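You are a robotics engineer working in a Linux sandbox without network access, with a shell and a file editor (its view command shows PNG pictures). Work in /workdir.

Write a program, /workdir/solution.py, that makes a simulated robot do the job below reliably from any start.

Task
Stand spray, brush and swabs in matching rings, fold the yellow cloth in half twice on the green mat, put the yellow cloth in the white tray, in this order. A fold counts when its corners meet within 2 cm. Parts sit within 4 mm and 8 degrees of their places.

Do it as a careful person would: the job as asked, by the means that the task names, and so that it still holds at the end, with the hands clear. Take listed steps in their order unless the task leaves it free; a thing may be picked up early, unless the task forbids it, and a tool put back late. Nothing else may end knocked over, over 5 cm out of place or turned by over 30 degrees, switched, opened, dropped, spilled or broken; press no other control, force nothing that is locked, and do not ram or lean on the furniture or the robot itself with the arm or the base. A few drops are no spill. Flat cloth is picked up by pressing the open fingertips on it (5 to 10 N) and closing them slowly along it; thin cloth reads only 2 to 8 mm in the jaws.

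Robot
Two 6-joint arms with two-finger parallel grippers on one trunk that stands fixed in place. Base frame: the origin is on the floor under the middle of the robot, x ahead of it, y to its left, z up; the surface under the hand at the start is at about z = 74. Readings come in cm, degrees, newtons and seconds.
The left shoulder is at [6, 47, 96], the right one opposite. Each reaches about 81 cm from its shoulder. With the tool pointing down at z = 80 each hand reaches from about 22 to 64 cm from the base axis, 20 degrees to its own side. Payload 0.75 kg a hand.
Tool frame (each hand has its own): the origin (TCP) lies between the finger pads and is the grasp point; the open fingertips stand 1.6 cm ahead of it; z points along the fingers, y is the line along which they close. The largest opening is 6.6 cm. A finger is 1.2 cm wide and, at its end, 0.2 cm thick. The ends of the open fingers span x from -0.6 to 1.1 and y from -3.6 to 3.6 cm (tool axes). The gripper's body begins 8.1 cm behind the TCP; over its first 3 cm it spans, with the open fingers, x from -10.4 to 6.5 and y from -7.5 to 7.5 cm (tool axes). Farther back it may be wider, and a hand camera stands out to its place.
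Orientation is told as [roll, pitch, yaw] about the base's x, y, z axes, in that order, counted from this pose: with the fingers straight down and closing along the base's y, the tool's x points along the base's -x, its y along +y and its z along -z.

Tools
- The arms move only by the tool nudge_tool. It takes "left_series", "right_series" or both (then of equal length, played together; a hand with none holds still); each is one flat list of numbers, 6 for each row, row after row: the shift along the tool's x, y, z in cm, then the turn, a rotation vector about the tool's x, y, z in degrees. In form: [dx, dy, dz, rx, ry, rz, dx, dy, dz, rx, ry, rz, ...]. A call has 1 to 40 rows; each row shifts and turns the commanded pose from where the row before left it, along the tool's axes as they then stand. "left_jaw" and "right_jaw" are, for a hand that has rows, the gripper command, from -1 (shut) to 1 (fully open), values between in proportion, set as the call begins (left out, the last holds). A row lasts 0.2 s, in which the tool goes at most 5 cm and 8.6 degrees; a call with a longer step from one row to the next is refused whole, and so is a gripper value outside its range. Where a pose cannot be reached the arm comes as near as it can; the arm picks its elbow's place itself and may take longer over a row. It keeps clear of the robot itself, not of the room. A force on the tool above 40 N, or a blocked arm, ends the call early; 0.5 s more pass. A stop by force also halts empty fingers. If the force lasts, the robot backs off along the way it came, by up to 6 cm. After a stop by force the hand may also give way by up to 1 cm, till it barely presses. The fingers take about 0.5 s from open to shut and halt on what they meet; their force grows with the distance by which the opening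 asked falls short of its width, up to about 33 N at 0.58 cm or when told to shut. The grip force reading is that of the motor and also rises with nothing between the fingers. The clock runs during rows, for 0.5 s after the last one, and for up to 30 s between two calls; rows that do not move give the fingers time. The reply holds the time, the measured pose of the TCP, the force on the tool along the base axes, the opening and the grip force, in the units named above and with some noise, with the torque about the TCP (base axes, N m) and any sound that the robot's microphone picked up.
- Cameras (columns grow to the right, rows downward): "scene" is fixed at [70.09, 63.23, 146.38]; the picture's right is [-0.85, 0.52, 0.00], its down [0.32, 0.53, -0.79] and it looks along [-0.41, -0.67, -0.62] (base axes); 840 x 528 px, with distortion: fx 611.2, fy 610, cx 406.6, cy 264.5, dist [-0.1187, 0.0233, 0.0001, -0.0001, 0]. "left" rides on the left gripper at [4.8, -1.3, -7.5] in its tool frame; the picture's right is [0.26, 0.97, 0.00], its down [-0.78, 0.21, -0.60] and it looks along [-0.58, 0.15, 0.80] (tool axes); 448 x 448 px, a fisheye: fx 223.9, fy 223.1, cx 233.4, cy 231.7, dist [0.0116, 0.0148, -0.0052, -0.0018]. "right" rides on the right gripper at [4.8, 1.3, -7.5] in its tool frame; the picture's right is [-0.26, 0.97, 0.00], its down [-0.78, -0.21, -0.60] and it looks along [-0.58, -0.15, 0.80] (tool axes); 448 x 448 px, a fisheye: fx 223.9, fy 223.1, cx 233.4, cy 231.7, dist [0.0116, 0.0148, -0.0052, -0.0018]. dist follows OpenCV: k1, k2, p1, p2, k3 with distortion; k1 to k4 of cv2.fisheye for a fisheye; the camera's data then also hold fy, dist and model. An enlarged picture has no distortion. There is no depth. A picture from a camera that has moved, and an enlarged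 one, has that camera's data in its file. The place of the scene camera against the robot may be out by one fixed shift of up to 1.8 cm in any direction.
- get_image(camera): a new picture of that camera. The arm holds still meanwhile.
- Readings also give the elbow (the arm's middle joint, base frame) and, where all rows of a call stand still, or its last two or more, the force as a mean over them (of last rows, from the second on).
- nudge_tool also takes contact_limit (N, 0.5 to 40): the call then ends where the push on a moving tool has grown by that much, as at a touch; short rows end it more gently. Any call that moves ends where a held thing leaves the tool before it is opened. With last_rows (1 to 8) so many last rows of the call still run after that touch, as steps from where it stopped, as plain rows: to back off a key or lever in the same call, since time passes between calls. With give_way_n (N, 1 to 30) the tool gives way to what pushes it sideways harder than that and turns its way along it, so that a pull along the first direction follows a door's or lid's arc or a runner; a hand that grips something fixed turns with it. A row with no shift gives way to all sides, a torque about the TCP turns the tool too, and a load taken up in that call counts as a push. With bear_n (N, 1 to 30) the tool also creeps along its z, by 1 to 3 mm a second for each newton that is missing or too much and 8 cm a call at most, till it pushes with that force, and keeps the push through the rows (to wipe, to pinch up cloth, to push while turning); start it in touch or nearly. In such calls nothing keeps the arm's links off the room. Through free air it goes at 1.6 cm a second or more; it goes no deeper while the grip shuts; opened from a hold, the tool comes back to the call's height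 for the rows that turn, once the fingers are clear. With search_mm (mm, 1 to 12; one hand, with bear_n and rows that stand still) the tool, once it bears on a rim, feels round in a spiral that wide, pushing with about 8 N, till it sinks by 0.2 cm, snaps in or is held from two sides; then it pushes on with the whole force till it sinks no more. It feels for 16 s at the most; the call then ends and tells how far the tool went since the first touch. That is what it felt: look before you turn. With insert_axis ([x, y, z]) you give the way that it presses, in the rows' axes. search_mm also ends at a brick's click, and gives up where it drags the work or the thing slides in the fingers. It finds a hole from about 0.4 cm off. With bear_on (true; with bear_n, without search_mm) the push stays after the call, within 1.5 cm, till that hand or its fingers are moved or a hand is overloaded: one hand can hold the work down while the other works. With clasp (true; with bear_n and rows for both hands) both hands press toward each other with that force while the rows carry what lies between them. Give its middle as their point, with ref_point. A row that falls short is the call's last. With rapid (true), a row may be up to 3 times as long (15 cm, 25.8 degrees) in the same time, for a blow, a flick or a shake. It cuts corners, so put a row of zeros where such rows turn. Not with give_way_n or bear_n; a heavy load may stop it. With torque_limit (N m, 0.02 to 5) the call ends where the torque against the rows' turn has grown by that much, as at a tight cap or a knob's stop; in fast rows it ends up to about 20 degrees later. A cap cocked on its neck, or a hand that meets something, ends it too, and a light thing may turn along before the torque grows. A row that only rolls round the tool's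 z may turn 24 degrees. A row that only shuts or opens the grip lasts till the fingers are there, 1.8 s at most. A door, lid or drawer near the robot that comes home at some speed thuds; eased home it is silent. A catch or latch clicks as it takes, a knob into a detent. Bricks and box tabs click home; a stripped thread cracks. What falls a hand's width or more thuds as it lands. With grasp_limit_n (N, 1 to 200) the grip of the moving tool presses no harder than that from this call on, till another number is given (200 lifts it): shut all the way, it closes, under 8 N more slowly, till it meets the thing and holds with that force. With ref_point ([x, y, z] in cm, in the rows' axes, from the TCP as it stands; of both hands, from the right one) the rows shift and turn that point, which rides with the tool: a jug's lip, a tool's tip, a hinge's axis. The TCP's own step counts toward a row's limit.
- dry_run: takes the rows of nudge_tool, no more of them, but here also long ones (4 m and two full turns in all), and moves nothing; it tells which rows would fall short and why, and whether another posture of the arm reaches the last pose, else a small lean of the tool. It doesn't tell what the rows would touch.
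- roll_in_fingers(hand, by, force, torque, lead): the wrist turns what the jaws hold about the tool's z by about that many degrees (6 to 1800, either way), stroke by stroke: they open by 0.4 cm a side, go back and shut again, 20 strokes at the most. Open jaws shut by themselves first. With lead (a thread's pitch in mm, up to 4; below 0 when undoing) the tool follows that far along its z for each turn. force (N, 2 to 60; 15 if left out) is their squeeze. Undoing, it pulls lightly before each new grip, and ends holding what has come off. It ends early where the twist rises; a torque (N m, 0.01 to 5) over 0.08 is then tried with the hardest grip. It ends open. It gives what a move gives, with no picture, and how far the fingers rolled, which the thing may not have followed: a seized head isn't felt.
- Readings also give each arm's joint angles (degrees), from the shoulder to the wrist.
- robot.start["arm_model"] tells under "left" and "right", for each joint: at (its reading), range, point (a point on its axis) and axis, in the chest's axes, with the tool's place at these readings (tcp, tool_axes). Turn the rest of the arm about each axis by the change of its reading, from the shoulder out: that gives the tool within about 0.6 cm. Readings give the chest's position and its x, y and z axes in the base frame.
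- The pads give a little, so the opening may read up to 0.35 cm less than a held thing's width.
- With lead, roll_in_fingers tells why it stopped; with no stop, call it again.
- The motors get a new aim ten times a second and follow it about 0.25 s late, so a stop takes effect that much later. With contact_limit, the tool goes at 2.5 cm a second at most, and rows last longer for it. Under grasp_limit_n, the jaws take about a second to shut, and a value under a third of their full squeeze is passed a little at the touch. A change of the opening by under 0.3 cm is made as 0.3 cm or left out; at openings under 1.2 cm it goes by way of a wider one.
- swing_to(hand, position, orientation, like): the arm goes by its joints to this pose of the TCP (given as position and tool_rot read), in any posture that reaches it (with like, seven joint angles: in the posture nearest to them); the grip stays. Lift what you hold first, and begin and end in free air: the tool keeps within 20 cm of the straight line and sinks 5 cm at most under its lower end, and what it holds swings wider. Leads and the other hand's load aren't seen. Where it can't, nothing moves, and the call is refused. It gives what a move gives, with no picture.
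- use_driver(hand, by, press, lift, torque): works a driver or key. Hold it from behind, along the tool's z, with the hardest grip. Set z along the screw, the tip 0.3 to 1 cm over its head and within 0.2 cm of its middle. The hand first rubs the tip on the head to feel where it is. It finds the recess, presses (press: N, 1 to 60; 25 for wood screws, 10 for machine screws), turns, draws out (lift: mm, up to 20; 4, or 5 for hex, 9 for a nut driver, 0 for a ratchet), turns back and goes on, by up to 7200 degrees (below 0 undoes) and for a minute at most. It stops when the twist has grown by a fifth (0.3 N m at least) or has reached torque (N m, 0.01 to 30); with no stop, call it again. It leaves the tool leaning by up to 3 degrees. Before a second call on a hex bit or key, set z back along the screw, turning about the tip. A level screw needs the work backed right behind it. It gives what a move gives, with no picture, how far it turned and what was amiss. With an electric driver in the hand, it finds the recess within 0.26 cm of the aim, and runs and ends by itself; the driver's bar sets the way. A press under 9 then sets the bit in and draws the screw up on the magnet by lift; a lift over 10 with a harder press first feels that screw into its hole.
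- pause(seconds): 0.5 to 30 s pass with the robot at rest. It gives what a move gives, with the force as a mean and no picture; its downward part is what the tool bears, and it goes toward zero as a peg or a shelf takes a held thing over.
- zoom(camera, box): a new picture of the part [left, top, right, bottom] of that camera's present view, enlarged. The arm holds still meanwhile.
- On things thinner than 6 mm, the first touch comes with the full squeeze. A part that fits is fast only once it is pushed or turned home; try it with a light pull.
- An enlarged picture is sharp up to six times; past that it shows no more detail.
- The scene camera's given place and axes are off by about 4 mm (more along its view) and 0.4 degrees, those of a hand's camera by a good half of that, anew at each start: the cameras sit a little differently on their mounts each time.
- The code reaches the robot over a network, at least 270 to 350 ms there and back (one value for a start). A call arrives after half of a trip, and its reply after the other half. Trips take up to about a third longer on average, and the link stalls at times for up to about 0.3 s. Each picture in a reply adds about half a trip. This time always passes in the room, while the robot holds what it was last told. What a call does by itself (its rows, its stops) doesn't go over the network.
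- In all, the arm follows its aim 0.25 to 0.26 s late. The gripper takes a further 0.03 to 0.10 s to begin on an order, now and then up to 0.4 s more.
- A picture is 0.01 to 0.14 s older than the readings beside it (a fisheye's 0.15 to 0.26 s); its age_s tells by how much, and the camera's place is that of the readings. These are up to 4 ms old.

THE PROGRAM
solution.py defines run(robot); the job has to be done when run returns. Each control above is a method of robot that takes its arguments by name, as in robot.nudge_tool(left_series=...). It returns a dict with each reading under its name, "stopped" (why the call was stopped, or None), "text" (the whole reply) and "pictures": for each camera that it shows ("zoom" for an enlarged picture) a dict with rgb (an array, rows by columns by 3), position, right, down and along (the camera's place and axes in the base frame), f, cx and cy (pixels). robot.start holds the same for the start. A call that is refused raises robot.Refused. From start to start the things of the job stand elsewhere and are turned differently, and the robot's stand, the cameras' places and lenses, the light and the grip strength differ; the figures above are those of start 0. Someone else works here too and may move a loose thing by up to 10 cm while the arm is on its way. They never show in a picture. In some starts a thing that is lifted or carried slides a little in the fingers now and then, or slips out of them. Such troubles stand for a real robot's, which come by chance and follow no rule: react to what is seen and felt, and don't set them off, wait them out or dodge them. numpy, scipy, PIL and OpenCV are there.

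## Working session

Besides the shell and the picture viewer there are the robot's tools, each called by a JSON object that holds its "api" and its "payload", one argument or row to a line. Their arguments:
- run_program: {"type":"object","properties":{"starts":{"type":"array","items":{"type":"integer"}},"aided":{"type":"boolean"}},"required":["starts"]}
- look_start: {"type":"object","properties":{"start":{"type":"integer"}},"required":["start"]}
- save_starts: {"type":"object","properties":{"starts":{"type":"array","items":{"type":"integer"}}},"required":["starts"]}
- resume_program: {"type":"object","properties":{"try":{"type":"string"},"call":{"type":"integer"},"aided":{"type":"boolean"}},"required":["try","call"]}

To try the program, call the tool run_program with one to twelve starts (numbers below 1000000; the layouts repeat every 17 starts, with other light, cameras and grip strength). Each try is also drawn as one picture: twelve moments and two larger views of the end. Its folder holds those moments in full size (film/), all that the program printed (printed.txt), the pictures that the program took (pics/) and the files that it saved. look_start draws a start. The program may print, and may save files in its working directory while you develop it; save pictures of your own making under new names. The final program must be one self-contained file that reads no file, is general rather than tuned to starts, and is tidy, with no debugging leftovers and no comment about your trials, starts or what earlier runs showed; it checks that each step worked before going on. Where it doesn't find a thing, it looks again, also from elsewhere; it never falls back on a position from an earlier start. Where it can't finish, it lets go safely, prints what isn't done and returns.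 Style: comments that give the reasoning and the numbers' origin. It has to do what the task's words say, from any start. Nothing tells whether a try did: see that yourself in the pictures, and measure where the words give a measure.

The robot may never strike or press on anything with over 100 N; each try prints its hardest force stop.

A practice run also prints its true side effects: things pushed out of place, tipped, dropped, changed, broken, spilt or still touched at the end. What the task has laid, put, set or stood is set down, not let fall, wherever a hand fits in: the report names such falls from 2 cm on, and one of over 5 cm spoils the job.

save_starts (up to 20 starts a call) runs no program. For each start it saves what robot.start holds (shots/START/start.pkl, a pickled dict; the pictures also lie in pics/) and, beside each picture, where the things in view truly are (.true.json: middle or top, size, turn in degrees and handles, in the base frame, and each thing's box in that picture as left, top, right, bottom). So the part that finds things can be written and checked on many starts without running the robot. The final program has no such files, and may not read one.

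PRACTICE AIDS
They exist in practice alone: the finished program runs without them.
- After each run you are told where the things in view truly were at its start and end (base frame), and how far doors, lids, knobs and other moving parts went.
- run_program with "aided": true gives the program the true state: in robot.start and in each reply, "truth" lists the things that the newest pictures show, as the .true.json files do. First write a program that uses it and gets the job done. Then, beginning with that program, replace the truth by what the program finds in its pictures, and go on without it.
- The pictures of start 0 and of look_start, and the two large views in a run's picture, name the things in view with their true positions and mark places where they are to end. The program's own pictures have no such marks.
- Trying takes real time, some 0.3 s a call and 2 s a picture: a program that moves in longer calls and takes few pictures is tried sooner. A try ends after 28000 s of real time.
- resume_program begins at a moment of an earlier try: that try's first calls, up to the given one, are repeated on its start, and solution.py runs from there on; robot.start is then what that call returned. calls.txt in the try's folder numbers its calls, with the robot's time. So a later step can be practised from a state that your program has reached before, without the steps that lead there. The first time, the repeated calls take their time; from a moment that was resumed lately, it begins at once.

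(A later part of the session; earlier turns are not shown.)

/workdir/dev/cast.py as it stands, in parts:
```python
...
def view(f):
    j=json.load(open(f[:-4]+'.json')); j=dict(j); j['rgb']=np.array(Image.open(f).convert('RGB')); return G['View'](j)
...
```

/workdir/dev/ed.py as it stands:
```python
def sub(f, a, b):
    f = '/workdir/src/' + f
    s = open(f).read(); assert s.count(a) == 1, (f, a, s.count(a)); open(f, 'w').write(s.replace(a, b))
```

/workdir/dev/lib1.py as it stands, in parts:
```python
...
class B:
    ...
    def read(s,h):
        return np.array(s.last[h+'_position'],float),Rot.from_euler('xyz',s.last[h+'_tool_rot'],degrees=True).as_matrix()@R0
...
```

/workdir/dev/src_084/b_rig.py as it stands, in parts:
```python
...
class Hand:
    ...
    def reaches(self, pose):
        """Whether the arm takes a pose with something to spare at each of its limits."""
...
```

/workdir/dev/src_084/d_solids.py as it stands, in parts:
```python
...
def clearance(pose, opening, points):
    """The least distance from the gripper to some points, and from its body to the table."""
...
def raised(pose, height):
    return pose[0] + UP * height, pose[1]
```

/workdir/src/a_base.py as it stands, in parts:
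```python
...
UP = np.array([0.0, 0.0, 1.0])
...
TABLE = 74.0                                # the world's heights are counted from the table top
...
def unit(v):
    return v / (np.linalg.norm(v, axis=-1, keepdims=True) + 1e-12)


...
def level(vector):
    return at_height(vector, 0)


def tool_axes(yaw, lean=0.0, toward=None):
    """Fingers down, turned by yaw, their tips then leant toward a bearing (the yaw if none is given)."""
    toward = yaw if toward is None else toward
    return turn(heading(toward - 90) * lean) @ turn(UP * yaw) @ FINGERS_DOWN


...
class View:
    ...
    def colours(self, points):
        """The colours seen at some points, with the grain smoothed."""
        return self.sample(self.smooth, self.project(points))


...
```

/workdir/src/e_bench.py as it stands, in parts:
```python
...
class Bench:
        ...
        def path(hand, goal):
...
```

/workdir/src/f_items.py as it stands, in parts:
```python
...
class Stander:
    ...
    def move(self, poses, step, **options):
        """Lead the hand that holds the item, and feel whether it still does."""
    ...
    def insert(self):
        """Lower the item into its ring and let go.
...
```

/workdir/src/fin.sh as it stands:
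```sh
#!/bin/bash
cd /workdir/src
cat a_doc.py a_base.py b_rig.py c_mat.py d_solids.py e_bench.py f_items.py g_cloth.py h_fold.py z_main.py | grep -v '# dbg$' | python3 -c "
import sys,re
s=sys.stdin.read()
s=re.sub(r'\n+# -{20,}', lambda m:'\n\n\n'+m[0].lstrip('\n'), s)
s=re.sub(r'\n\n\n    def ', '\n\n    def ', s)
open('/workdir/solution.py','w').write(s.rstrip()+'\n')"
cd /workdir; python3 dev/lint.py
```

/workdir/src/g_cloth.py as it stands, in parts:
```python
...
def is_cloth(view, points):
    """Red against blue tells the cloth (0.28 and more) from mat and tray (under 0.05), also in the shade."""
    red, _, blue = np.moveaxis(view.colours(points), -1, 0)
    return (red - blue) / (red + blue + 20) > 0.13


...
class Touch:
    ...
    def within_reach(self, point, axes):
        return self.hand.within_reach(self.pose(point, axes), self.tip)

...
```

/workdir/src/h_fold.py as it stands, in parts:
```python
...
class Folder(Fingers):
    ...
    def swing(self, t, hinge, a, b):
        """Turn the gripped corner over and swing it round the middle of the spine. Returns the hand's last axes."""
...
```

```bash
cd /workdir; for n in 856 934 989 1315 1353 1415 1513 1637 1725 1802 1821; do echo "--- $n"; sed -n "$((n-1)),$((n+2))p" solution.py; done; grep -n "def swing" -A22 solution.py; grep -n "\.swing(" solution.py
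```

```text
--- 856
    aside = unit(np.cross(axis, foot - view.eye))
    steps = [view.colours(line + aside * side * 0.4 * item.crown) - view.colours(line + aside * side * (item.radius + 0.4))
             for side in (1, -1)]
    return np.minimum(*length(np.array(steps))).mean()
--- 934
            # The arms may hide it: with the hands apart, any of the cameras will do.
            self.rig.move({hand: [(np.array([32, 22 * hand.side, TABLE + 30]), tool_axes(0))] for hand in self.rig.hands})
            scene = self.rig.look()
            self.mat = find_mat(scene) or find_mat(self.rig.look(self.left)) or find_mat(self.rig.look(self.right))
--- 989
    def overviews(self):
        """One overview after another: beyond the tray, from aside (one item may hide another), of the well, all round."""
        spot = self.beyond_tray()
        for offset in ((0, 0), (4, 13), (-16, 0), (4, -13), (-14, 14), (-14, -14), (0, 0)):
--- 1315
                    if all(near.query(item.surface(*self.in_world(pose)))[0].min() > 1.2
                           and clearance(pose, hand.opening, others) > 1.2 and hand.reaches(pose) for pose in poses[1:]):
                        yield poses

--- 1353
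            pose = max((lying(tray.yaw + aside) for aside in (90, 70, 110, -90)), key=lambda pose: min(room(pose), 1))
        self.move([raised(hand.pose, 3), hand.within_reach(raised(hand.pose, 8)), hand.within_reach(raised(hand.pose, 16))], 1.5)
        self.bench.travel({hand: hand.within_reach(raised(pose, 14))}, step=2.0)
        self.move([raised(pose, 8), raised(pose, 1.5)], 1.0)
--- 1415
    def shows_over_ring(self, aside):
        """How well the item shows over its ring from one side, 0 to 1. From 30 degrees above, the ring can't pass for it."""
        bench, hand, item = self.bench, self.hand, self.item
        ring, (colour, height) = bench.tray.ring(item), item.telltale
--- 1513
    side = round(len(points) ** 0.5)
    cloth = cv2.morphologyEx(is_cloth(view, points).reshape(side, side).astype(np.uint8), cv2.MORPH_OPEN, np.ones((4, 4)))
    if not cloth.any():
        return None
--- 1637
    """The options of a call that presses straight down, however the tools lean."""
    return {"bear_n": touches[0].force, "insert_axis": unit(sum(-UP @ t.hand.pose[1] for t in touches)).round(3).tolist()}


--- 1725
    def shift(self, touches, offset, step=1.0, **options):
        self.rig.move({t.hand: [t.within_reach(t.point + offset, t.hand.pose[1])] for t in touches}, step=step, **options)

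    def let_go(self, touches):
--- 1802
    def nip(self, sheet, hands, height):
        """Nip the cloth at the side edges of some hands, after a look from a height. Returns the touches that hold it."""
        sides = [[0, 3] if hand.side > 0 else [1, 2] for hand in hands]
        rims = [sheet.rim(sheet.corners[side].mean(0), sheet.left * hand.side) for hand, side in zip(hands, sides)]
--- 1821
    def take_by_the_middle(self):
        """The touches of the left and the right hand. One that has caught the cloth waits while the other tries again."""
        held = []
        for height in (7, 7, 9, 7, 11, 9):
1968:    def swing(self, t, hinge, a, b):
1969-        """Turn the gripped corner over and swing it round the middle of the spine. Returns the hand's last axes."""
1970-        grip, low, high = level(t.spot), t.point[2], MAT_TOP + 2.3   # the tips keep the pinched corner over the cloth
1971-
1972-        def image(angle):
1973-            """The grip mirrored in a crease at an angle to the middle line, with slack at first and a pull at last."""
1974-            normal = turn(-UP * angle) @ a
1975-            return grip + normal * (2 * (hinge - grip) @ normal + np.interp(angle, [0, 45], [0.8, -1.0]))
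1976-
1977-        def over(t, x):
1978-            share = (1 - np.cos(np.pi * x)) / 2
1979-            height = low + (high - low) * share + 6 * np.sin(np.pi * x)
1980-            return grip + (image(45) - grip) * share + UP * height, t.rolled(t.roll * (1 - share), share)
1981-
1982-        def swung(t, angle):
1983-            height = high + (SWING_END - high) * smooth_step((20 - angle) / 14)
1984-            # The lean that reach asks for would hold the free corner up in the air; this tilt lets it down.
1985-            tilt = turn(a * 18 * smooth_step((40 - angle) / 25))
1986-            return image(angle) + UP * height, tilt @ turn(UP * (90 - 2 * angle)) @ t.rolled(0, 1)
1987-
1988-        # The top half lands up to 4 degrees ahead of the hand, and can be drawn on but not pushed back.
1989-        self.follow([t], over, np.linspace(0.05, 1, 20))
1990-        self.follow([t], swung, np.linspace(43, 5.5, 20))
1960:        self.steer(t, self.swing(t, level(left_end + right_end) / 2, a, b), whole, bottom, a, b)
```

```bash
cd /workdir/src; cp -r /workdir/src /tmp/src_before_tidy; cat > /tmp/t1.py <<'EOF'
import sys,re,glob
sys.path.insert(0,'../dev')
from ed import sub
def where(s):
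    fs=[f for f in "a_base.py b_rig.py c_mat.py d_solids.py e_bench.py f_items.py g_cloth.py h_fold.py z_main.py".split() if s in open(f).read()]
    assert len(fs)==1,(s,fs)
    return fs[0]
def S(a,b): sub(where(a),a,b)
S("""    steps = [view.colours(line + aside * side * 0.4 * item.crown) - view.colours(line + aside * side * (item.radius + 0.4))
             for side in (1, -1)]
""","""    inner, outer = aside * 0.4 * item.crown, aside * (item.radius + 0.4)
    steps = [view.colours(line + inner * side) - view.colours(line + outer * side) for side in (1, -1)]
""")
S("""            self.rig.move({hand: [(np.array([32, 22 * hand.side, TABLE + 30]), tool_axes(0))] for hand in self.rig.hands})
""","""            self.rig.move({hand: [(np.array([32, 22 * hand.side, TABLE + 30]), tool_axes(0))]
                           for hand in self.rig.hands})
""")
S('"""One overview after another: beyond the tray, from aside (one item may hide another), of the well, all round."""',
  '"""Overviews in turn: beyond the tray, from aside (one item may hide another), of the well, all round."""')
S("""                           and clearance(pose, hand.opening, others) > 1.2 and hand.reaches(pose) for pose in poses[1:]):
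""","""                           and clearance(pose, hand.opening, others) > 1.2 and hand.reaches(pose)
                           for pose in poses[1:]):
""")
S("""        self.move([raised(hand.pose, 3), hand.within_reach(raised(hand.pose, 8)), hand.within_reach(raised(hand.pose, 16))], 1.5)
""","""        self.move([raised(hand.pose, 3)] + [hand.within_reach(raised(hand.pose, by)) for by in (8, 16)], 1.5)
""")
S('''"""How well the item shows over its ring from one side, 0 to 1. From 30 degrees above, the ring can't pass for it."""''',
  '''"""How well the item shows over its ring, 0 to 1, seen from 30 degrees above: there no ring can pass for it."""''')
S("""    cloth = cv2.morphologyEx(is_cloth(view, points).reshape(side, side).astype(np.uint8), cv2.MORPH_OPEN, np.ones((4, 4)))
""","""    cloth = is_cloth(view, points).reshape(side, side).astype(np.uint8)
    cloth = cv2.morphologyEx(cloth, cv2.MORPH_OPEN, np.ones((4, 4)))
""")
S("""    return {"bear_n": touches[0].force, "insert_axis": unit(sum(-UP @ t.hand.pose[1] for t in touches)).round(3).tolist()}
""","""    down = unit(sum(-UP @ t.hand.pose[1] for t in touches))
    return {"bear_n": touches[0].force, "insert_axis": down.round(3).tolist()}
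""")
S("""        self.rig.move({t.hand: [t.within_reach(t.point + offset, t.hand.pose[1])] for t in touches}, step=step, **options)
""","""        goals = {t.hand: [t.within_reach(t.point + offset, t.hand.pose[1])] for t in touches}
        self.rig.move(goals, step=step, **options)
""")
S('"""Nip the cloth at the side edges of some hands, after a look from a height. Returns the touches that hold it."""',
  '"""Nip the cloth at some hands\' side edges, after a look from a height. Returns the touches that hold it."""')
S('"""The touches of the left and the right hand. One that has caught the cloth waits while the other tries again."""',
  '"""The touches of the left and right hand. One that has caught the cloth waits while the other tries again."""')
S("def swing(self, t, hinge, a, b):","def swing(self, t, hinge, a):")
S("level(left_end + right_end) / 2, a, b), whole","level(left_end + right_end) / 2, a), whole")
EOF
python3 /tmp/t1.py && ./fin.sh; sed -n 1,60p ../solution.py
```

```text
2152 lines
undefined []
unused []
unused attrs set()
local unused drawn {'t'}
local unused landed {'t'}
"""Stand spray, brush and swabs in their rings, fold the yellow cloth twice, and put it in the white tray.

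The arms are soft and their readings are off by millimetres and degrees, so everything is measured by the camera
of the hand that is to touch it, just before it does. The green mat and the tray are the landmarks by which the
hands learn their own errors. Each step is checked, by the jaws' opening or in a picture, before the next begins.
"""
import copy
import re
from itertools import product

import cv2
import numpy as np
from scipy.spatial import cKDTree
from scipy.spatial.transform import Rotation

# Lengths are in cm and angles in degrees throughout. A pose is a pair (point, 3 x 3 axes).
UP = np.array([0.0, 0.0, 1.0])
FINGERS_DOWN = np.diag([-1.0, 1.0, -1.0])   # the tool's axes at roll = pitch = yaw = 0
TABLE = 74.0                                # the world's heights are counted from the table top
MAT_TOP, MAT_SIZE = TABLE + 0.2, 41.6       # measured on the mat
MAT_COLOUR = np.array([0.65, 1.0, 0.8])     # its red, green and blue in neutral light


class Trouble(Exception):
    """A step could not be finished; the message says which."""


# ---------------------------------------------------------------- geometry

def unit(v):
    return v / (np.linalg.norm(v, axis=-1, keepdims=True) + 1e-12)


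def length(v):
    return np.linalg.norm(v, axis=-1)


def turn(vector):
    return Rotation.from_rotvec(vector, degrees=True).as_matrix()


def turn_vector(matrix):
    return Rotation.from_matrix(matrix).as_rotvec(degrees=True)


def turn_between(a, b):
    """The shortest turn that takes direction a to direction b."""
    return turn(unit(np.cross(a, b)) * np.degrees(np.arccos(np.clip(unit(a) @ unit(b), -1, 1))))


def across(axis, toward):
    """The direction square to an axis that lies nearest to another direction."""
    return unit(toward - (toward @ axis) * axis)


def heading(angle):
    return np.array([np.cos(np.radians(angle)), np.sin(np.radians(angle)), 0.0])


def bearing(v):
```

{"api": "run_program", "payload": {
  "starts": [100211,100212,100213,100214,100215,100216,100217,100218,100219,100220,100221,100222]
}}

```text
start 100211: the program ran to its end; ended at 442 s after 225 calls; force stops 0; side effects: none; picture: runs/094_start100211/film.png
truly, at the start (base frame, cm): screen spray middle [66.5, -18.6, 79.6], turned 165.0 degrees; dust brush middle [65.7, -30.4, 78.2], turned -76.0 degrees; swab tube middle [60.9, -41.2, 78.0], turned 7.0 degrees; yellow cloth middle [45.7, 5.7, 74.3], its own corners [[27.6, 21.0, 74.3], [30.5, -11.2, 74.3], [62.7, -9.0, 74.3], [59.8, 23.2, 74.3]], 100% lying open; green mat top [47.3, 8.0, 74.2], turned 90.0 degrees; white tray top [39.1, -25.0, 74.4], turned 90.0 degrees; minus contact middle [35.6, -83.1, 75.5], turned -90.0 degrees; bridge contact middle [42.2, -83.1, 75.5], turned -90.0 degrees; contact rest middle [44.8, -85.5, 74.5], turned -90.0 degrees; lower battery shell middle [44.8, -64.0, 74.6], turned -90.0 degrees; upper battery shell middle [56.3, -64.0, 74.7], turned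 -90.0 degrees; battery cell middle [34.8, -43.0, 75.5], turned -90.0 degrees; battery cell middle [38.8, -43.0, 75.5], turned 90.0 degrees; battery cell middle [42.8, -43.0, 75.5], turned 90.0 degrees; white tray middle [41.8, -25.0, 75.7], turned -90.0 degrees
truly, at the end (base frame, cm): screen spray middle [52.0, -18.6, 80.0], turned 172.0 degrees; dust brush middle [52.0, -25.2, 78.6], turned -46.0 degrees; swab tube middle [52.0, -31.3, 78.4], turned 46.0 degrees; yellow cloth middle [39.0, -24.9, 74.9], its own corners [[46.6, -17.4, 74.5], [46.6, -17.1, 75.4], [46.7, -16.5, 75.0], [46.3, -17.3, 74.6]], 27% lying open; green mat top [47.3, 8.0, 74.2], turned 90.0 degrees; white tray top [39.1, -25.0, 74.4], turned 90.0 degrees; white tray middle [41.8, -25.0, 75.7], turned -90.0 degrees; battery cell middle [34.8, -43.0, 75.5], turned -90.0 degrees; battery cell middle [38.8, -43.0, 75.5], turned 90.0 degrees; battery cell middle [42.8, -43.0, 75.5], turned 90.0 degrees; cell rest middle [44.8, -43.0, 74.5], turned -90.0 degrees; battery cell middle [46.8, -43.0, 75.5], turned -90.0 degrees; port board middle [48.8, 58.8, 75.6], turned -90.0 degrees; battery cell middle [50.8, -43.0, 75.5], turned -90.0 degrees; loudspeaker middle [54.7, 58.8, 75.7], turned -90.0 degrees; battery cell middle [54.8, -43.0, 75.5], turned 90.0 degrees
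The job is done.

start 100212: the program ran to its end; ended at 518 s after 280 calls; force stops 0; side effects: none; picture: runs/094_start100212/film.png
truly, at the start (base frame, cm): screen spray middle [63.2, -22.2, 79.6], turned 116.0 degrees; dust brush middle [67.5, -30.3, 78.2], turned -115.0 degrees; swab tube middle [58.8, -28.6, 78.0], turned 77.0 degrees; yellow cloth middle [46.5, 6.3, 74.3], its own corners [[28.2, 21.4, 74.3], [31.5, -10.8, 74.3], [63.7, -8.2, 74.3], [60.4, 24.0, 74.3]], 100% lying open; green mat top [47.3, 8.0, 74.2], turned 90.0 degrees; white tray top [39.1, -25.0, 74.4], turned 90.0 degrees; battery cell middle [42.8, -43.0, 75.5], turned 90.0 degrees; battery cell middle [46.8, -43.0, 75.5], turned -90.0 degrees; battery cell middle [38.8, -43.0, 75.5], turned 90.0 degrees; battery cell middle [50.8, -43.0, 75.5], turned -90.0 degrees; cell rest middle [44.8, -43.0, 74.5], turned -90.0 degrees; battery cell middle [34.8, -43.0, 75.5], turned -90.0 degrees; battery cell middle [54.8, -43.0, 75.5], turned 90.0 degrees; white tray middle [41.8, -25.0, 75.7], turned -90.0 degrees; lower battery shell middle [44.8, -64.0, 74.6], turned -90.0 degrees; upper battery shell middle [56.3, -64.0, 74.7], turned -90.0 degrees
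truly, at the end (base frame, cm): screen spray middle [52.0, -18.6, 80.0], turned 124.0 degrees; dust brush middle [51.9, -25.2, 78.6], turned -92.0 degrees; swab tube middle [52.0, -31.3, 78.4], turned 68.0 degrees; yellow cloth middle [38.4, -25.1, 74.9], its own corners [[46.2, -17.8, 74.5], [46.6, -17.7, 75.0], [45.8, -16.3, 74.8], [45.4, -17.9, 74.6]], 27% lying open; green mat top [47.3, 8.0, 74.2], turned 90.0 degrees; white tray top [39.1, -25.0, 74.4], turned 90.0 degrees; white tray middle [41.8, -25.0, 75.7], turned -90.0 degrees; battery cell middle [34.8, -43.0, 75.5], turned -90.0 degrees; battery cell middle [38.8, -43.0, 75.5], turned 90.0 degrees; battery cell middle [42.8, -43.0, 75.5], turned 90.0 degrees; cell rest middle [44.8, -43.0, 74.5], turned -90.0 degrees; battery cell middle [46.8, -43.0, 75.5], turned -90.0 degrees; port board middle [48.8, 58.8, 75.6], turned -90.0 degrees; battery cell middle [50.8, -43.0, 75.5], turned -90.0 degrees; loudspeaker middle [54.7, 58.8, 75.7], turned -90.0 degrees; battery cell middle [54.8, -43.0, 75.5], turned 90.0 degrees
The job is done.

start 100213: the program ran to its end; ended at 429 s after 223 calls; force stops 0; side effects: none; picture: runs/094_start100213/film.png
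truly, at the start (base frame, cm): screen spray middle [65.6, -42.1, 79.6], turned 99.0 degrees; dust brush middle [62.4, -29.7, 78.2], turned -149.0 degrees; swab tube middle [59.4, -42.3, 78.0], turned 51.0 degrees; yellow cloth middle [46.4, 0.3, 74.3], its own corners [[29.2, 16.6, 74.3], [30.3, -15.7, 74.3], [62.6, -15.3, 74.3], [61.5, 17.0, 74.3]], 100% lying open; green mat top [47.3, -2.0, 74.2], turned 90.0 degrees; white tray top [39.1, -35.0, 74.4], turned 90.0 degrees; battery cell middle [38.8, -53.0, 75.5], turned 90.0 degrees; battery cell middle [34.8, -53.0, 75.5], turned -90.0 degrees; battery cell middle [42.8, -53.0, 75.5], turned 90.0 degrees; battery cell middle [46.8, -53.0, 75.5], turned -90.0 degrees; white tray middle [41.8, -35.0, 75.7], turned -90.0 degrees; cell rest middle [44.8, -53.0, 74.5], turned -90.0 degrees; battery cell middle [50.8, -53.0, 75.5], turned -90.0 degrees; battery cell middle [54.8, -53.0, 75.5], turned 90.0 degrees; lower battery shell middle [44.8, -74.0, 74.6], turned -90.0 degrees; upper battery shell middle [56.3, -74.0, 74.7], turned -90.0 degrees
truly, at the end (base frame, cm): screen spray middle [52.0, -28.7, 80.0], turned 125.0 degrees; dust brush middle [51.9, -35.1, 78.6], turned -168.0 degrees; swab tube middle [51.9, -41.3, 78.4], turned 87.0 degrees; yellow cloth middle [39.2, -34.0, 74.9], its own corners [[47.7, -27.1, 74.5], [47.6, -27.5, 74.9], [47.5, -26.7, 74.9], [47.1, -26.8, 74.6]], 27% lying open; green mat top [47.3, -2.0, 74.2], turned 90.0 degrees; white tray top [39.1, -35.0, 74.4], turned 90.0 degrees; white tray middle [41.8, -35.0, 75.7], turned -90.0 degrees; battery cell middle [34.8, -53.0, 75.5], turned -90.0 degrees; battery cell middle [38.8, -53.0, 75.5], turned 90.0 degrees;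 battery cell middle [42.8, -53.0, 75.5], turned 90.0 degrees; cell rest middle [44.8, -53.0, 74.5], turned -90.0 degrees; battery cell middle [46.8, -53.0, 75.5], turned -90.0 degrees; port board middle [48.8, 48.8, 75.6], turned -90.0 degrees; battery cell middle [50.8, -53.0, 75.5], turned -90.0 degrees; battery cell middle [54.8, -53.0, 75.5], turned 90.0 degrees; phone battery middle [48.7, 55.4, 75.7], turned -90.0 degrees
The job is done.

start 100214: the program ran to its end; ended at 532 s after 310 calls; force stops 3, the hardest at 46 N; side effects: none; picture: runs/094_start100214/film.png
truly, at the start (base frame, cm): screen spray middle [60.2, -24.7, 79.6], turned 162.0 degrees; dust brush middle [66.1, -20.2, 78.2], turned 82.0 degrees; swab tube middle [71.7, -24.4, 78.0], turned -24.0 degrees; yellow cloth middle [45.5, 6.0, 74.3], its own corners [[27.3, 21.2, 74.3], [30.4, -11.0, 74.3], [62.6, -8.6, 74.3], [59.5, 23.6, 74.3]], 100% lying open; green mat top [47.3, 8.0, 74.2], turned 90.0 degrees; white tray top [39.1, -25.0, 74.4], turned 90.0 degrees; white tray middle [41.8, -25.0, 75.7], turned -90.0 degrees; battery cell middle [34.8, -43.0, 75.5], turned -90.0 degrees; battery cell middle [38.8, -43.0, 75.5], turned 90.0 degrees; battery cell middle [42.8, -43.0, 75.5], turned 90.0 degrees; battery cell middle [46.8, -43.0, 75.5], turned -90.0 degrees; cell rest middle [44.8, -43.0, 74.5], turned -90.0 degrees; battery cell middle [50.8, -43.0, 75.5], turned -90.0 degrees; battery cell middle [54.8, -43.0, 75.5], turned 90.0 degrees
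truly, at the end (base frame, cm): screen spray middle [52.0, -18.5, 80.0], turned 169.0 degrees; dust brush middle [51.8, -25.2, 78.6], turned 104.0 degrees; swab tube middle [51.9, -31.4, 78.4], turned 1.0 degrees; yellow cloth middle [38.2, -24.4, 74.9], its own corners [[45.8, -16.8, 74.5], [45.8, -16.4, 75.0], [45.6, -15.9, 74.9], [45.4, -17.1, 74.7]], 27% lying open; green mat top [47.3, 8.0, 74.2], turned 90.0 degrees; white tray top [39.1, -25.0, 74.4], turned 90.0 degrees; white tray middle [41.8, -25.0, 75.7], turned -90.0 degrees; battery cell middle [34.8, -43.0, 75.5], turned -90.0 degrees; battery cell middle [38.8, -43.0, 75.5], turned 90.0 degrees; battery cell middle [42.8, -43.0, 75.5], turned 90.0 degrees; cell rest middle [44.8, -43.0, 74.5], turned -90.0 degrees; battery cell middle [46.8, -43.0, 75.5], turned -90.0 degrees; port board middle [48.8, 58.8, 75.6], turned -90.0 degrees; battery cell middle [50.8, -43.0, 75.5], turned -90.0 degrees; loudspeaker middle [54.7, 58.8, 75.7], turned -90.0 degrees; battery cell middle [54.8, -43.0, 75.5], turned 90.0 degrees
The job is done.

start 100215: the program ran to its end; ended at 419 s after 224 calls; force stops 0; side effects: none; picture: runs/094_start100215/film.png
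truly, at the start (base frame, cm): screen spray middle [61.4, -45.0, 79.6], turned 40.0 degrees; dust brush middle [69.0, -16.5, 78.2], turned 88.0 degrees; swab tube middle [67.9, -31.0, 78.0], turned -88.0 degrees; yellow cloth middle [46.0, 7.0, 74.3], its own corners [[27.6, 22.0, 74.3], [31.1, -10.2, 74.3], [63.3, -7.4, 74.3], [59.8, 24.8, 74.3]], 100% lying open; green mat top [47.3, 8.0, 74.2], turned 90.0 degrees; white tray top [39.1, -25.0, 74.4], turned 90.0 degrees; minus contact middle [35.6, -83.1, 75.5], turned -90.0 degrees; bridge contact middle [42.2, -83.1, 75.5], turned -90.0 degrees; contact rest middle [44.8, -85.5, 74.5], turned -90.0 degrees; lower battery shell middle [44.8, -64.0, 74.6], turned -90.0 degrees; upper battery shell middle [56.3, -64.0, 74.7], turned -90.0 degrees; battery cell middle [34.8, -43.0, 75.5], turned -90.0 degrees
truly, at the end (base frame, cm): screen spray middle [52.0, -18.5, 80.0], turned 70.0 degrees; dust brush middle [51.9, -25.2, 78.6], turned 112.0 degrees; swab tube middle [51.9, -31.4, 78.4], turned -59.0 degrees; yellow cloth middle [39.0, -25.1, 74.9], its own corners [[47.1, -17.8, 74.5], [46.9, -17.6, 75.3], [46.5, -16.6, 74.8], [46.3, -18.0, 74.7]], 27% lying open; green mat top [47.3, 8.0, 74.2], turned 90.0 degrees; white tray top [39.1, -25.0, 74.4], turned 90.0 degrees; white tray middle [41.8, -25.0, 75.7], turned -90.0 degrees; battery cell middle [34.8, -43.0, 75.5], turned -90.0 degrees; battery cell middle [38.8, -43.0, 75.5], turned 90.0 degrees; battery cell middle [42.8, -43.0, 75.5], turned 90.0 degrees; cell rest middle [44.8, -43.0, 74.5], turned -90.0 degrees; battery cell middle [46.8, -43.0, 75.5], turned -90.0 degrees; port board middle [48.8, 58.8, 75.6], turned -90.0 degrees; battery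 cell middle [50.8, -43.0, 75.5], turned -90.0 degrees; loudspeaker middle [54.7, 58.8, 75.7], turned -90.0 degrees; battery cell middle [54.8, -43.0, 75.5], turned 90.0 degrees
The job is done.

start 100216: the program ran to its end; ended at 425 s after 223 calls; force stops 0; side effects: none; picture: runs/094_start100216/film.png
truly, at the start (base frame, cm): screen spray middle [67.2, -24.4, 79.6], turned -13.0 degrees; dust brush middle [61.3, -25.4, 78.2], turned -84.0 degrees; swab tube middle [62.6, -31.8, 78.0], turned 173.0 degrees; yellow cloth middle [46.0, 10.0, 74.3], its own corners [[29.6, 26.9, 74.3], [29.3, -5.4, 74.3], [61.6, -6.2, 74.3], [61.8, 26.1, 74.3]], 100% lying open; green mat top [47.3, 8.0, 74.2], turned 90.0 degrees; white tray top [39.1, -25.0, 74.4], turned 90.0 degrees; white tray middle [41.8, -25.0, 75.7], turned -90.0 degrees; battery cell middle [42.8, -43.0, 75.5], turned 90.0 degrees; battery cell middle [38.8, -43.0, 75.5], turned 90.0 degrees; battery cell middle [46.8, -43.0, 75.5], turned -90.0 degrees; battery cell middle [34.8, -43.0, 75.5], turned -90.0 degrees; cell rest middle [44.8, -43.0, 74.5], turned -90.0 degrees; battery cell middle [50.8, -43.0, 75.5], turned -90.0 degrees; battery cell middle [54.8, -43.0, 75.5], turned 90.0 degrees
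truly, at the end (base frame, cm): screen spray middle [52.0, -18.5, 80.0], turned 21.0 degrees; dust brush middle [51.9, -25.3, 78.6], turned -39.0 degrees; swab tube middle [51.9, -31.3, 78.4], turned -164.0 degrees; yellow cloth middle [39.4, -25.4, 74.9], its own corners [[47.8, -18.9, 74.5], [48.2, -19.2, 74.9], [47.9, -18.5, 74.8], [47.4, -18.5, 74.6]], 27% lying open; green mat top [47.3, 8.0, 74.2], turned 90.0 degrees; white tray top [39.1, -25.0, 74.4], turned 90.0 degrees; white tray middle [41.8, -25.0, 75.7], turned -90.0 degrees; battery cell middle [34.8, -43.0, 75.5], turned -90.0 degrees; battery cell middle [38.8, -43.0, 75.5], turned 90.0 degrees; battery cell middle [42.8, -43.0, 75.5], turned 90.0 degrees; cell rest middle [44.8, -43.0, 74.5], turned -90.0 degrees; battery cell middle [46.8, -43.0, 75.5], turned -90.0 degrees; port board middle [48.8, 58.8, 75.6], turned -90.0 degrees; battery cell middle [50.8, -43.0, 75.5], turned -90.0 degrees; loudspeaker middle [54.7, 58.8, 75.7], turned -90.0 degrees; battery cell middle [54.8, -43.0, 75.5], turned 90.0 degrees
The job is done.

start 100217: the program ran to its end; ended at 447 s after 233 calls; force stops 0; side effects: none; picture: runs/094_start100217/film.png
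truly, at the start (base frame, cm): screen spray middle [71.4, -23.9, 79.6], turned 0.0 degrees; dust brush middle [58.7, -35.9, 78.2], turned -178.0 degrees; swab tube middle [58.8, -26.3, 78.0], turned -145.0 degrees; yellow cloth middle [50.5, -1.5, 74.3], its own corners [[31.9, 13.1, 74.3], [35.9, -18.9, 74.3], [68.0, -15.5, 74.3], [64.0, 16.5, 74.3]], 100% lying open; green mat top [47.3, -2.0, 74.2], turned 90.0 degrees; white tray top [39.1, -35.0, 74.4], turned 90.0 degrees; battery cell middle [34.8, -53.0, 75.5], turned -90.0 degrees; battery cell middle [38.8, -53.0, 75.5], turned 90.0 degrees; battery cell middle [42.8, -53.0, 75.5], turned 90.0 degrees; white tray middle [41.8, -35.0, 75.7], turned -90.0 degrees; battery cell middle [46.8, -53.0, 75.5], turned -90.0 degrees; cell rest middle [44.8, -53.0, 74.5], turned -90.0 degrees; battery cell middle [50.8, -53.0, 75.5], turned -90.0 degrees; battery cell middle [54.8, -53.0, 75.5], turned 90.0 degrees
truly, at the end (base frame, cm): screen spray middle [52.0, -28.7, 80.0], turned -23.0 degrees; dust brush middle [52.0, -35.3, 78.6], turned -161.0 degrees; swab tube middle [52.0, -41.3, 78.4], turned 158.0 degrees; yellow cloth middle [38.3, -33.5, 74.9], its own corners [[46.2, -26.0, 74.5], [46.4, -26.8, 75.0], [45.5, -25.1, 76.2], [45.4, -25.6, 74.6]], 27% lying open; green mat top [47.3, -2.0, 74.2], turned 90.0 degrees; white tray top [39.1, -35.0, 74.4], turned 90.0 degrees; white tray middle [41.8, -35.0, 75.7], turned -90.0 degrees; battery cell middle [34.8, -53.0, 75.5], turned -90.0 degrees; battery cell middle [38.8, -53.0, 75.5], turned 90.0 degrees; cell rest middle [44.8, -53.0, 74.5], turned -90.0 degrees; port board middle [48.8, 48.8, 75.6], turned -90.0 degrees; battery cell middle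 [54.8, -53.0, 75.5], turned 90.0 degrees; phone battery middle [48.7, 55.4, 75.7], turned -90.0 degrees; module rest middle [53.3, 53.0, 74.7], turned -90.0 degrees; vibration motor middle [54.7, 52.8, 75.7], turned -90.0 degrees
The job is done.

start 100218: the program ran to its end; ended at 500 s after 268 calls; force stops 0; side effects: none; picture: runs/094_start100218/film.png
truly, at the start (base frame, cm): screen spray middle [63.0, -22.0, 79.6], turned 85.0 degrees; dust brush middle [58.3, -20.8, 78.2], turned 3.0 degrees; swab tube middle [67.3, -28.1, 78.0], turned 127.0 degrees; yellow cloth middle [45.0, 7.6, 74.3], its own corners [[26.8, 22.7, 74.3], [30.0, -9.4, 74.3], [62.2, -6.9, 74.3], [58.9, 25.3, 74.3]], 100% lying open; green mat top [47.3, 8.0, 74.2], turned 90.0 degrees; white tray top [39.1, -25.0, 74.4], turned 90.0 degrees; white tray middle [41.8, -25.0, 75.7], turned -90.0 degrees; battery cell middle [42.8, -43.0, 75.5], turned 90.0 degrees; battery cell middle [46.8, -43.0, 75.5], turned -90.0 degrees; battery cell middle [38.8, -43.0, 75.5], turned 90.0 degrees; battery cell middle [50.8, -43.0, 75.5], turned -90.0 degrees; cell rest middle [44.8, -43.0, 74.5], turned -90.0 degrees; battery cell middle [34.8, -43.0, 75.5], turned -90.0 degrees; battery cell middle [54.8, -43.0, 75.5], turned 90.0 degrees; lower battery shell middle [44.8, -64.0, 74.6], turned -90.0 degrees
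truly, at the end (base frame, cm): screen spray middle [51.8, -18.6, 80.0], turned 149.0 degrees; dust brush middle [51.9, -25.1, 78.6], turned -53.0 degrees; swab tube middle [51.8, -31.3, 78.4], turned 149.0 degrees; yellow cloth middle [38.6, -25.0, 74.9], its own corners [[46.9, -17.6, 74.5], [46.9, -18.4, 74.9], [46.5, -17.5, 74.8], [46.6, -17.8, 74.7]], 26% lying open; green mat top [47.3, 8.0, 74.2], turned 90.0 degrees; white tray top [39.0, -24.9, 74.4], turned 90.0 degrees; white tray middle [41.7, -24.9, 75.7], turned -90.0 degrees; battery cell middle [34.8, -43.0, 75.5], turned -90.0 degrees; battery cell middle [38.8, -43.0, 75.5], turned 90.0 degrees; battery cell middle [42.8, -43.0, 75.5], turned 90.0 degrees; cell rest middle [44.8, -43.0, 74.5], turned -90.0 degrees; battery cell middle [46.8, -43.0, 75.5], turned -90.0 degrees; port board middle [48.8, 58.8, 75.6], turned -90.0 degrees; battery cell middle [50.8, -43.0, 75.5], turned -90.0 degrees; loudspeaker middle [54.7, 58.8, 75.7], turned -90.0 degrees; battery cell middle [54.8, -43.0, 75.5], turned 90.0 degrees
The job is done.

start 100219: the program ran to its end; ended at 427 s after 222 calls; force stops 0; side effects: none; picture: runs/094_start100219/film.png
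truly, at the start (base frame, cm): screen spray middle [63.7, -40.5, 79.6], turned -136.0 degrees; dust brush middle [59.7, -25.6, 78.2], turned -145.0 degrees; swab tube middle [68.8, -22.5, 78.0], turned -136.0 degrees; yellow cloth middle [47.5, 6.2, 74.3], its own corners [[29.7, 21.9, 74.3], [32.0, -10.4, 74.3], [64.2, -8.8, 74.3], [62.0, 23.4, 74.3]], 100% lying open; green mat top [47.3, 3.0, 74.2], turned 90.0 degrees; white tray top [39.1, -30.0, 74.4], turned 90.0 degrees; white tray middle [41.8, -30.0, 75.7], turned -90.0 degrees; battery cell middle [34.8, -48.0, 75.5], turned -90.0 degrees; battery cell middle [38.8, -48.0, 75.5], turned 90.0 degrees; battery cell middle [42.8, -48.0, 75.5], turned 90.0 degrees; battery cell middle [46.8, -48.0, 75.5], turned -90.0 degrees; cell rest middle [44.8, -48.0, 74.5], turned -90.0 degrees; battery cell middle [50.8, -48.0, 75.5], turned -90.0 degrees; battery cell middle [54.8, -48.0, 75.5], turned 90.0 degrees
truly, at the end (base frame, cm): screen spray middle [51.9, -23.7, 80.0], turned -116.0 degrees; dust brush middle [51.8, -30.3, 78.6], turned 176.0 degrees; swab tube middle [51.8, -36.5, 78.4], turned -117.0 degrees; yellow cloth middle [38.7, -29.9, 74.9], its own corners [[45.9, -22.7, 74.5], [47.2, -23.3, 74.8], [46.9, -21.4, 74.7], [46.8, -22.9, 74.5]], 28% lying open; green mat top [47.3, 3.0, 74.2], turned 90.0 degrees; white tray top [39.0, -30.1, 74.4], turned 90.0 degrees; white tray middle [41.7, -30.1, 75.7], turned -90.0 degrees; battery cell middle [34.8, -48.0, 75.5], turned -90.0 degrees; battery cell middle [38.8, -48.0, 75.5], turned 90.0 degrees; battery cell middle [42.8, -48.0, 75.5], turned 90.0 degrees; cell rest middle [44.8, -48.0, 74.5], turned -90.0 degrees; battery cell middle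 [46.8, -48.0, 75.5], turned -90.0 degrees; port board middle [48.8, 53.8, 75.6], turned -90.0 degrees; battery cell middle [50.8, -48.0, 75.5], turned -90.0 degrees; battery cell middle [54.8, -48.0, 75.5], turned 90.0 degrees; loudspeaker middle [54.7, 53.8, 75.7], turned -90.0 degrees
The job is done.

start 100220: the program ran to its end; ended at 429 s after 242 calls; force stops 0; side effects: none; picture: runs/094_start100220/film.png
truly, at the start (base frame, cm): screen spray middle [72.9, -24.1, 79.6], turned 88.0 degrees; dust brush middle [60.4, -28.3, 78.2], turned -36.0 degrees; swab tube middle [61.7, -41.7, 78.0], turned 133.0 degrees; yellow cloth middle [48.7, -3.0, 74.3], its own corners [[29.2, 10.5, 74.3], [35.2, -21.3, 74.3], [67.0, -16.0, 74.3], [61.1, 15.8, 74.3]], 100% lying open; green mat top [47.3, -2.0, 74.2], turned 90.0 degrees; white tray top [39.1, -35.0, 74.4], turned 90.0 degrees; white tray middle [41.8, -35.0, 75.7], turned -90.0 degrees; battery cell middle [42.8, -53.0, 75.5], turned 90.0 degrees; battery cell middle [46.8, -53.0, 75.5], turned -90.0 degrees; battery cell middle [38.8, -53.0, 75.5], turned 90.0 degrees; battery cell middle [50.8, -53.0, 75.5], turned -90.0 degrees; cell rest middle [44.8, -53.0, 74.5], turned -90.0 degrees; battery cell middle [34.8, -53.0, 75.5], turned -90.0 degrees; battery cell middle [54.8, -53.0, 75.5], turned 90.0 degrees
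truly, at the end (base frame, cm): screen spray middle [51.7, -28.5, 80.0], turned 66.0 degrees; dust brush middle [51.9, -35.2, 78.6], turned -73.0 degrees; swab tube middle [51.8, -41.3, 78.4], turned 170.0 degrees; yellow cloth middle [37.8, -34.1, 74.9], its own corners [[45.5, -26.9, 74.5], [45.6, -26.6, 74.9], [45.3, -25.4, 74.9], [44.9, -26.3, 74.6]], 27% lying open; green mat top [47.3, -2.0, 74.2], turned 90.0 degrees; white tray top [39.0, -35.0, 74.4], turned 90.0 degrees; white tray middle [41.7, -35.0, 75.7], turned -90.0 degrees; battery cell middle [34.8, -53.0, 75.5], turned -90.0 degrees; battery cell middle [38.8, -53.0, 75.5], turned 90.0 degrees; battery cell middle [42.8, -53.0, 75.5], turned 90.0 degrees; cell rest middle [44.8, -53.0, 74.5], turned -90.0 degrees; battery cell middle [46.8, -53.0, 75.5], turned -90.0 degrees; port board middle [48.8, 48.8, 75.6], turned -90.0 degrees; battery cell middle [50.8, -53.0, 75.5], turned -90.0 degrees; loudspeaker middle [54.7, 48.8, 75.7], turned -90.0 degrees; battery cell middle [54.8, -53.0, 75.5], turned 90.0 degrees
The job is done.

start 100221: the program ran to its end; ended at 416 s after 223 calls; force stops 0; side effects: none; picture: runs/094_start100221/film.png
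truly, at the start (base frame, cm): screen spray middle [61.7, -24.2, 79.6], turned 8.0 degrees; dust brush middle [62.6, -29.8, 78.2], turned 40.0 degrees; swab tube middle [70.8, -25.1, 78.0], turned -26.0 degrees; yellow cloth middle [49.1, 4.6, 74.3], its own corners [[30.7, 19.5, 74.3], [34.2, -12.6, 74.3], [66.4, -9.7, 74.3], [62.9, 22.4, 74.3]], 100% lying open; green mat top [47.3, 8.0, 74.2], turned 90.0 degrees; white tray top [39.1, -25.0, 74.4], turned 90.0 degrees; battery cell middle [46.8, -43.0, 75.5], turned -90.0 degrees; battery cell middle [42.8, -43.0, 75.5], turned 90.0 degrees; battery cell middle [50.8, -43.0, 75.5], turned -90.0 degrees; battery cell middle [38.8, -43.0, 75.5], turned 90.0 degrees; cell rest middle [44.8, -43.0, 74.5], turned -90.0 degrees; battery cell middle [54.8, -43.0, 75.5], turned 90.0 degrees; battery cell middle [34.8, -43.0, 75.5], turned -90.0 degrees; white tray middle [41.8, -25.0, 75.7], turned -90.0 degrees; lower battery shell middle [44.8, -64.0, 74.6], turned -90.0 degrees; upper battery shell middle [56.3, -64.0, 74.7], turned -90.0 degrees
truly, at the end (base frame, cm): screen spray middle [52.2, -18.7, 80.0], turned 60.0 degrees; dust brush middle [52.1, -25.1, 78.6], turned 70.0 degrees; swab tube middle [52.1, -31.3, 78.4], turned -1.0 degrees; yellow cloth middle [38.5, -24.8, 74.8], its own corners [[46.6, -17.5, 74.5], [46.4, -17.5, 75.0], [46.3, -17.2, 74.9], [46.0, -17.0, 74.6]], 26% lying open; green mat top [47.3, 8.0, 74.2], turned 90.0 degrees; white tray top [39.2, -24.9, 74.4], turned 90.0 degrees; white tray middle [41.9, -25.0, 75.7], turned -90.0 degrees; battery cell middle [34.8, -43.0, 75.5], turned -90.0 degrees; battery cell middle [38.8, -43.0, 75.5], turned 90.0 degrees; battery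 cell middle [42.8, -43.0, 75.5], turned 90.0 degrees; cell rest middle [44.8, -43.0, 74.5], turned -90.0 degrees; battery cell middle [46.8, -43.0, 75.5], turned -90.0 degrees; port board middle [48.8, 58.8, 75.6], turned -90.0 degrees; battery cell middle [50.8, -43.0, 75.5], turned -90.0 degrees; battery cell middle [54.8, -43.0, 75.5], turned 90.0 degrees; phone battery middle [48.7, 65.4, 75.7], turned -90.0 degrees
The job is done.

start 100222: the program ran to its end; ended at 429 s after 223 calls; force stops 0; side effects: none; picture: runs/094_start100222/film.png
truly, at the start (base frame, cm): screen spray middle [67.1, -28.9, 79.6], turned -89.0 degrees; dust brush middle [61.1, -39.8, 78.2], turned 88.0 degrees; swab tube middle [60.5, -25.8, 78.0], turned -92.0 degrees; yellow cloth middle [49.2, 7.8, 74.3], its own corners [[32.6, 24.6, 74.3], [32.7, -7.7, 74.3], [65.0, -8.3, 74.3], [64.9, 24.0, 74.3]], 100% lying open; green mat top [47.3, 8.0, 74.2], turned 90.0 degrees; white tray top [39.1, -25.0, 74.4], turned 90.0 degrees; battery cell middle [46.8, -43.0, 75.5], turned -90.0 degrees; battery cell middle [42.8, -43.0, 75.5], turned 90.0 degrees; battery cell middle [50.8, -43.0, 75.5], turned -90.0 degrees; battery cell middle [38.8, -43.0, 75.5], turned 90.0 degrees; cell rest middle [44.8, -43.0, 74.5], turned -90.0 degrees; battery cell middle [54.8, -43.0, 75.5], turned 90.0 degrees; battery cell middle [34.8, -43.0, 75.5], turned -90.0 degrees; white tray middle [41.8, -25.0, 75.7], turned -90.0 degrees; lower battery shell middle [44.8, -64.0, 74.6], turned -90.0 degrees; upper battery shell middle [56.3, -64.0, 74.7], turned -90.0 degrees
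truly, at the end (base frame, cm): screen spray middle [52.0, -18.6, 80.0], turned -60.0 degrees; dust brush middle [51.9, -25.2, 78.6], turned 127.0 degrees; swab tube middle [51.9, -31.5, 78.4], turned -125.0 degrees; yellow cloth middle [38.7, -24.7, 74.9], its own corners [[46.7, -17.5, 74.5], [47.0, -17.6, 74.9], [46.5, -16.3, 74.8], [46.0, -17.3, 74.6]], 27% lying open; green mat top [47.3, 8.0, 74.2], turned 90.0 degrees; white tray top [39.1, -25.0, 74.4], turned 90.0 degrees; white tray middle [41.8, -25.0, 75.7], turned -90.0 degrees; battery cell middle [34.8, -43.0, 75.5], turned -90.0 degrees; battery cell middle [38.8, -43.0, 75.5], turned 90.0 degrees; battery cell middle [42.8, -43.0, 75.5], turned 90.0 degrees; cell rest middle [44.8, -43.0, 74.5], turned -90.0 degrees; battery cell middle [46.8, -43.0, 75.5], turned -90.0 degrees; port board middle [48.8, 58.8, 75.6], turned -90.0 degrees; battery cell middle [50.8, -43.0, 75.5], turned -90.0 degrees; loudspeaker middle [54.7, 58.8, 75.7], turned -90.0 degrees; battery cell middle [54.8, -43.0, 75.5], turned 90.0 degrees
The job is done.
```

View /workdir/runs/094_start100217/film.png

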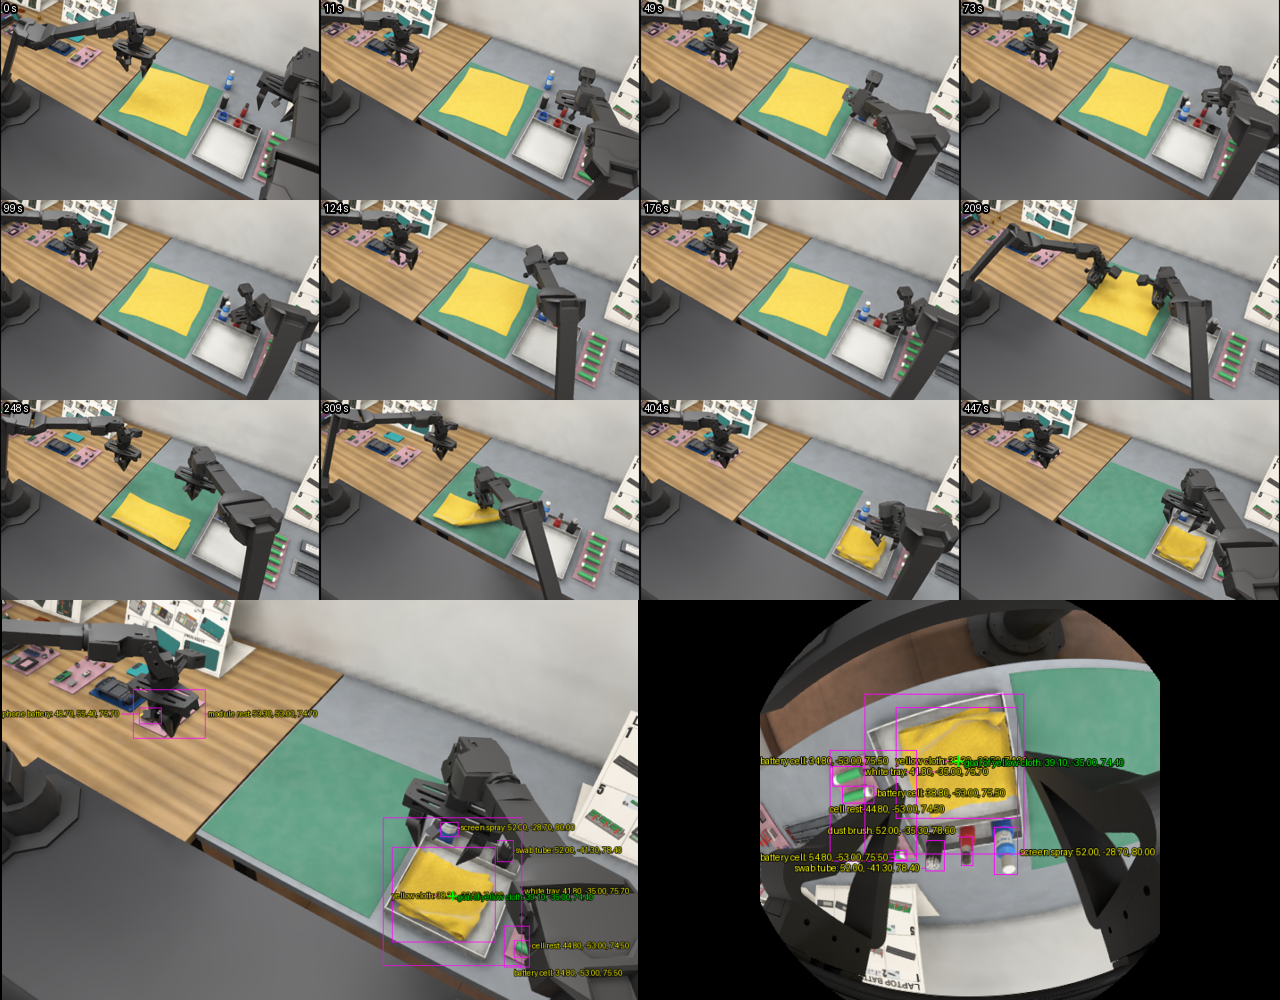

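```bash
cd /workdir; cp solution.py /tmp/solution_094.py; for s in 100212 100214 100217 100218; do echo == $s; cat runs/094_start$s/printed.txt | cut -c1-200; done; grep -n -i "force\|stopp" runs/094_start100214/calls.txt | cut -c1-260 | head -20; ls runs/094_start100217 runs/094_start100217/film; ls runs/094_start100217/pics | tail -30
```

```text
== 100212
The job is done.
== 100214
The job is done.
== 100217
The job is done.
== 100218
The job is done.
runs/094_start100217:
calls.txt
film
film.png
pics
printed.txt
solution.py

runs/094_start100217/film:
00_0s.png
01_11s.png
02_49s.png
03_73s.png
04_99s.png
05_124s.png
06_176s.png
07_209s.png
08_248s.png
09_309s.png
10_404s.png
11_447s.png
225_right.json
225_right.png
226_scene.json
226_scene.png
229_right.json
229_right.png
230_scene.json
230_scene.png
232_right.json
232_right.png
251_right.json
251_right.png
252_scene.json
252_scene.png
254_right.json
254_right.png
255_zoom.json
255_zoom.png
257_right.json
257_right.png
259_right.json
259_right.png
261_right.json
261_right.png
264_right.json
264_right.png
266_right.json
266_right.png
268_right.json
268_right.png
```

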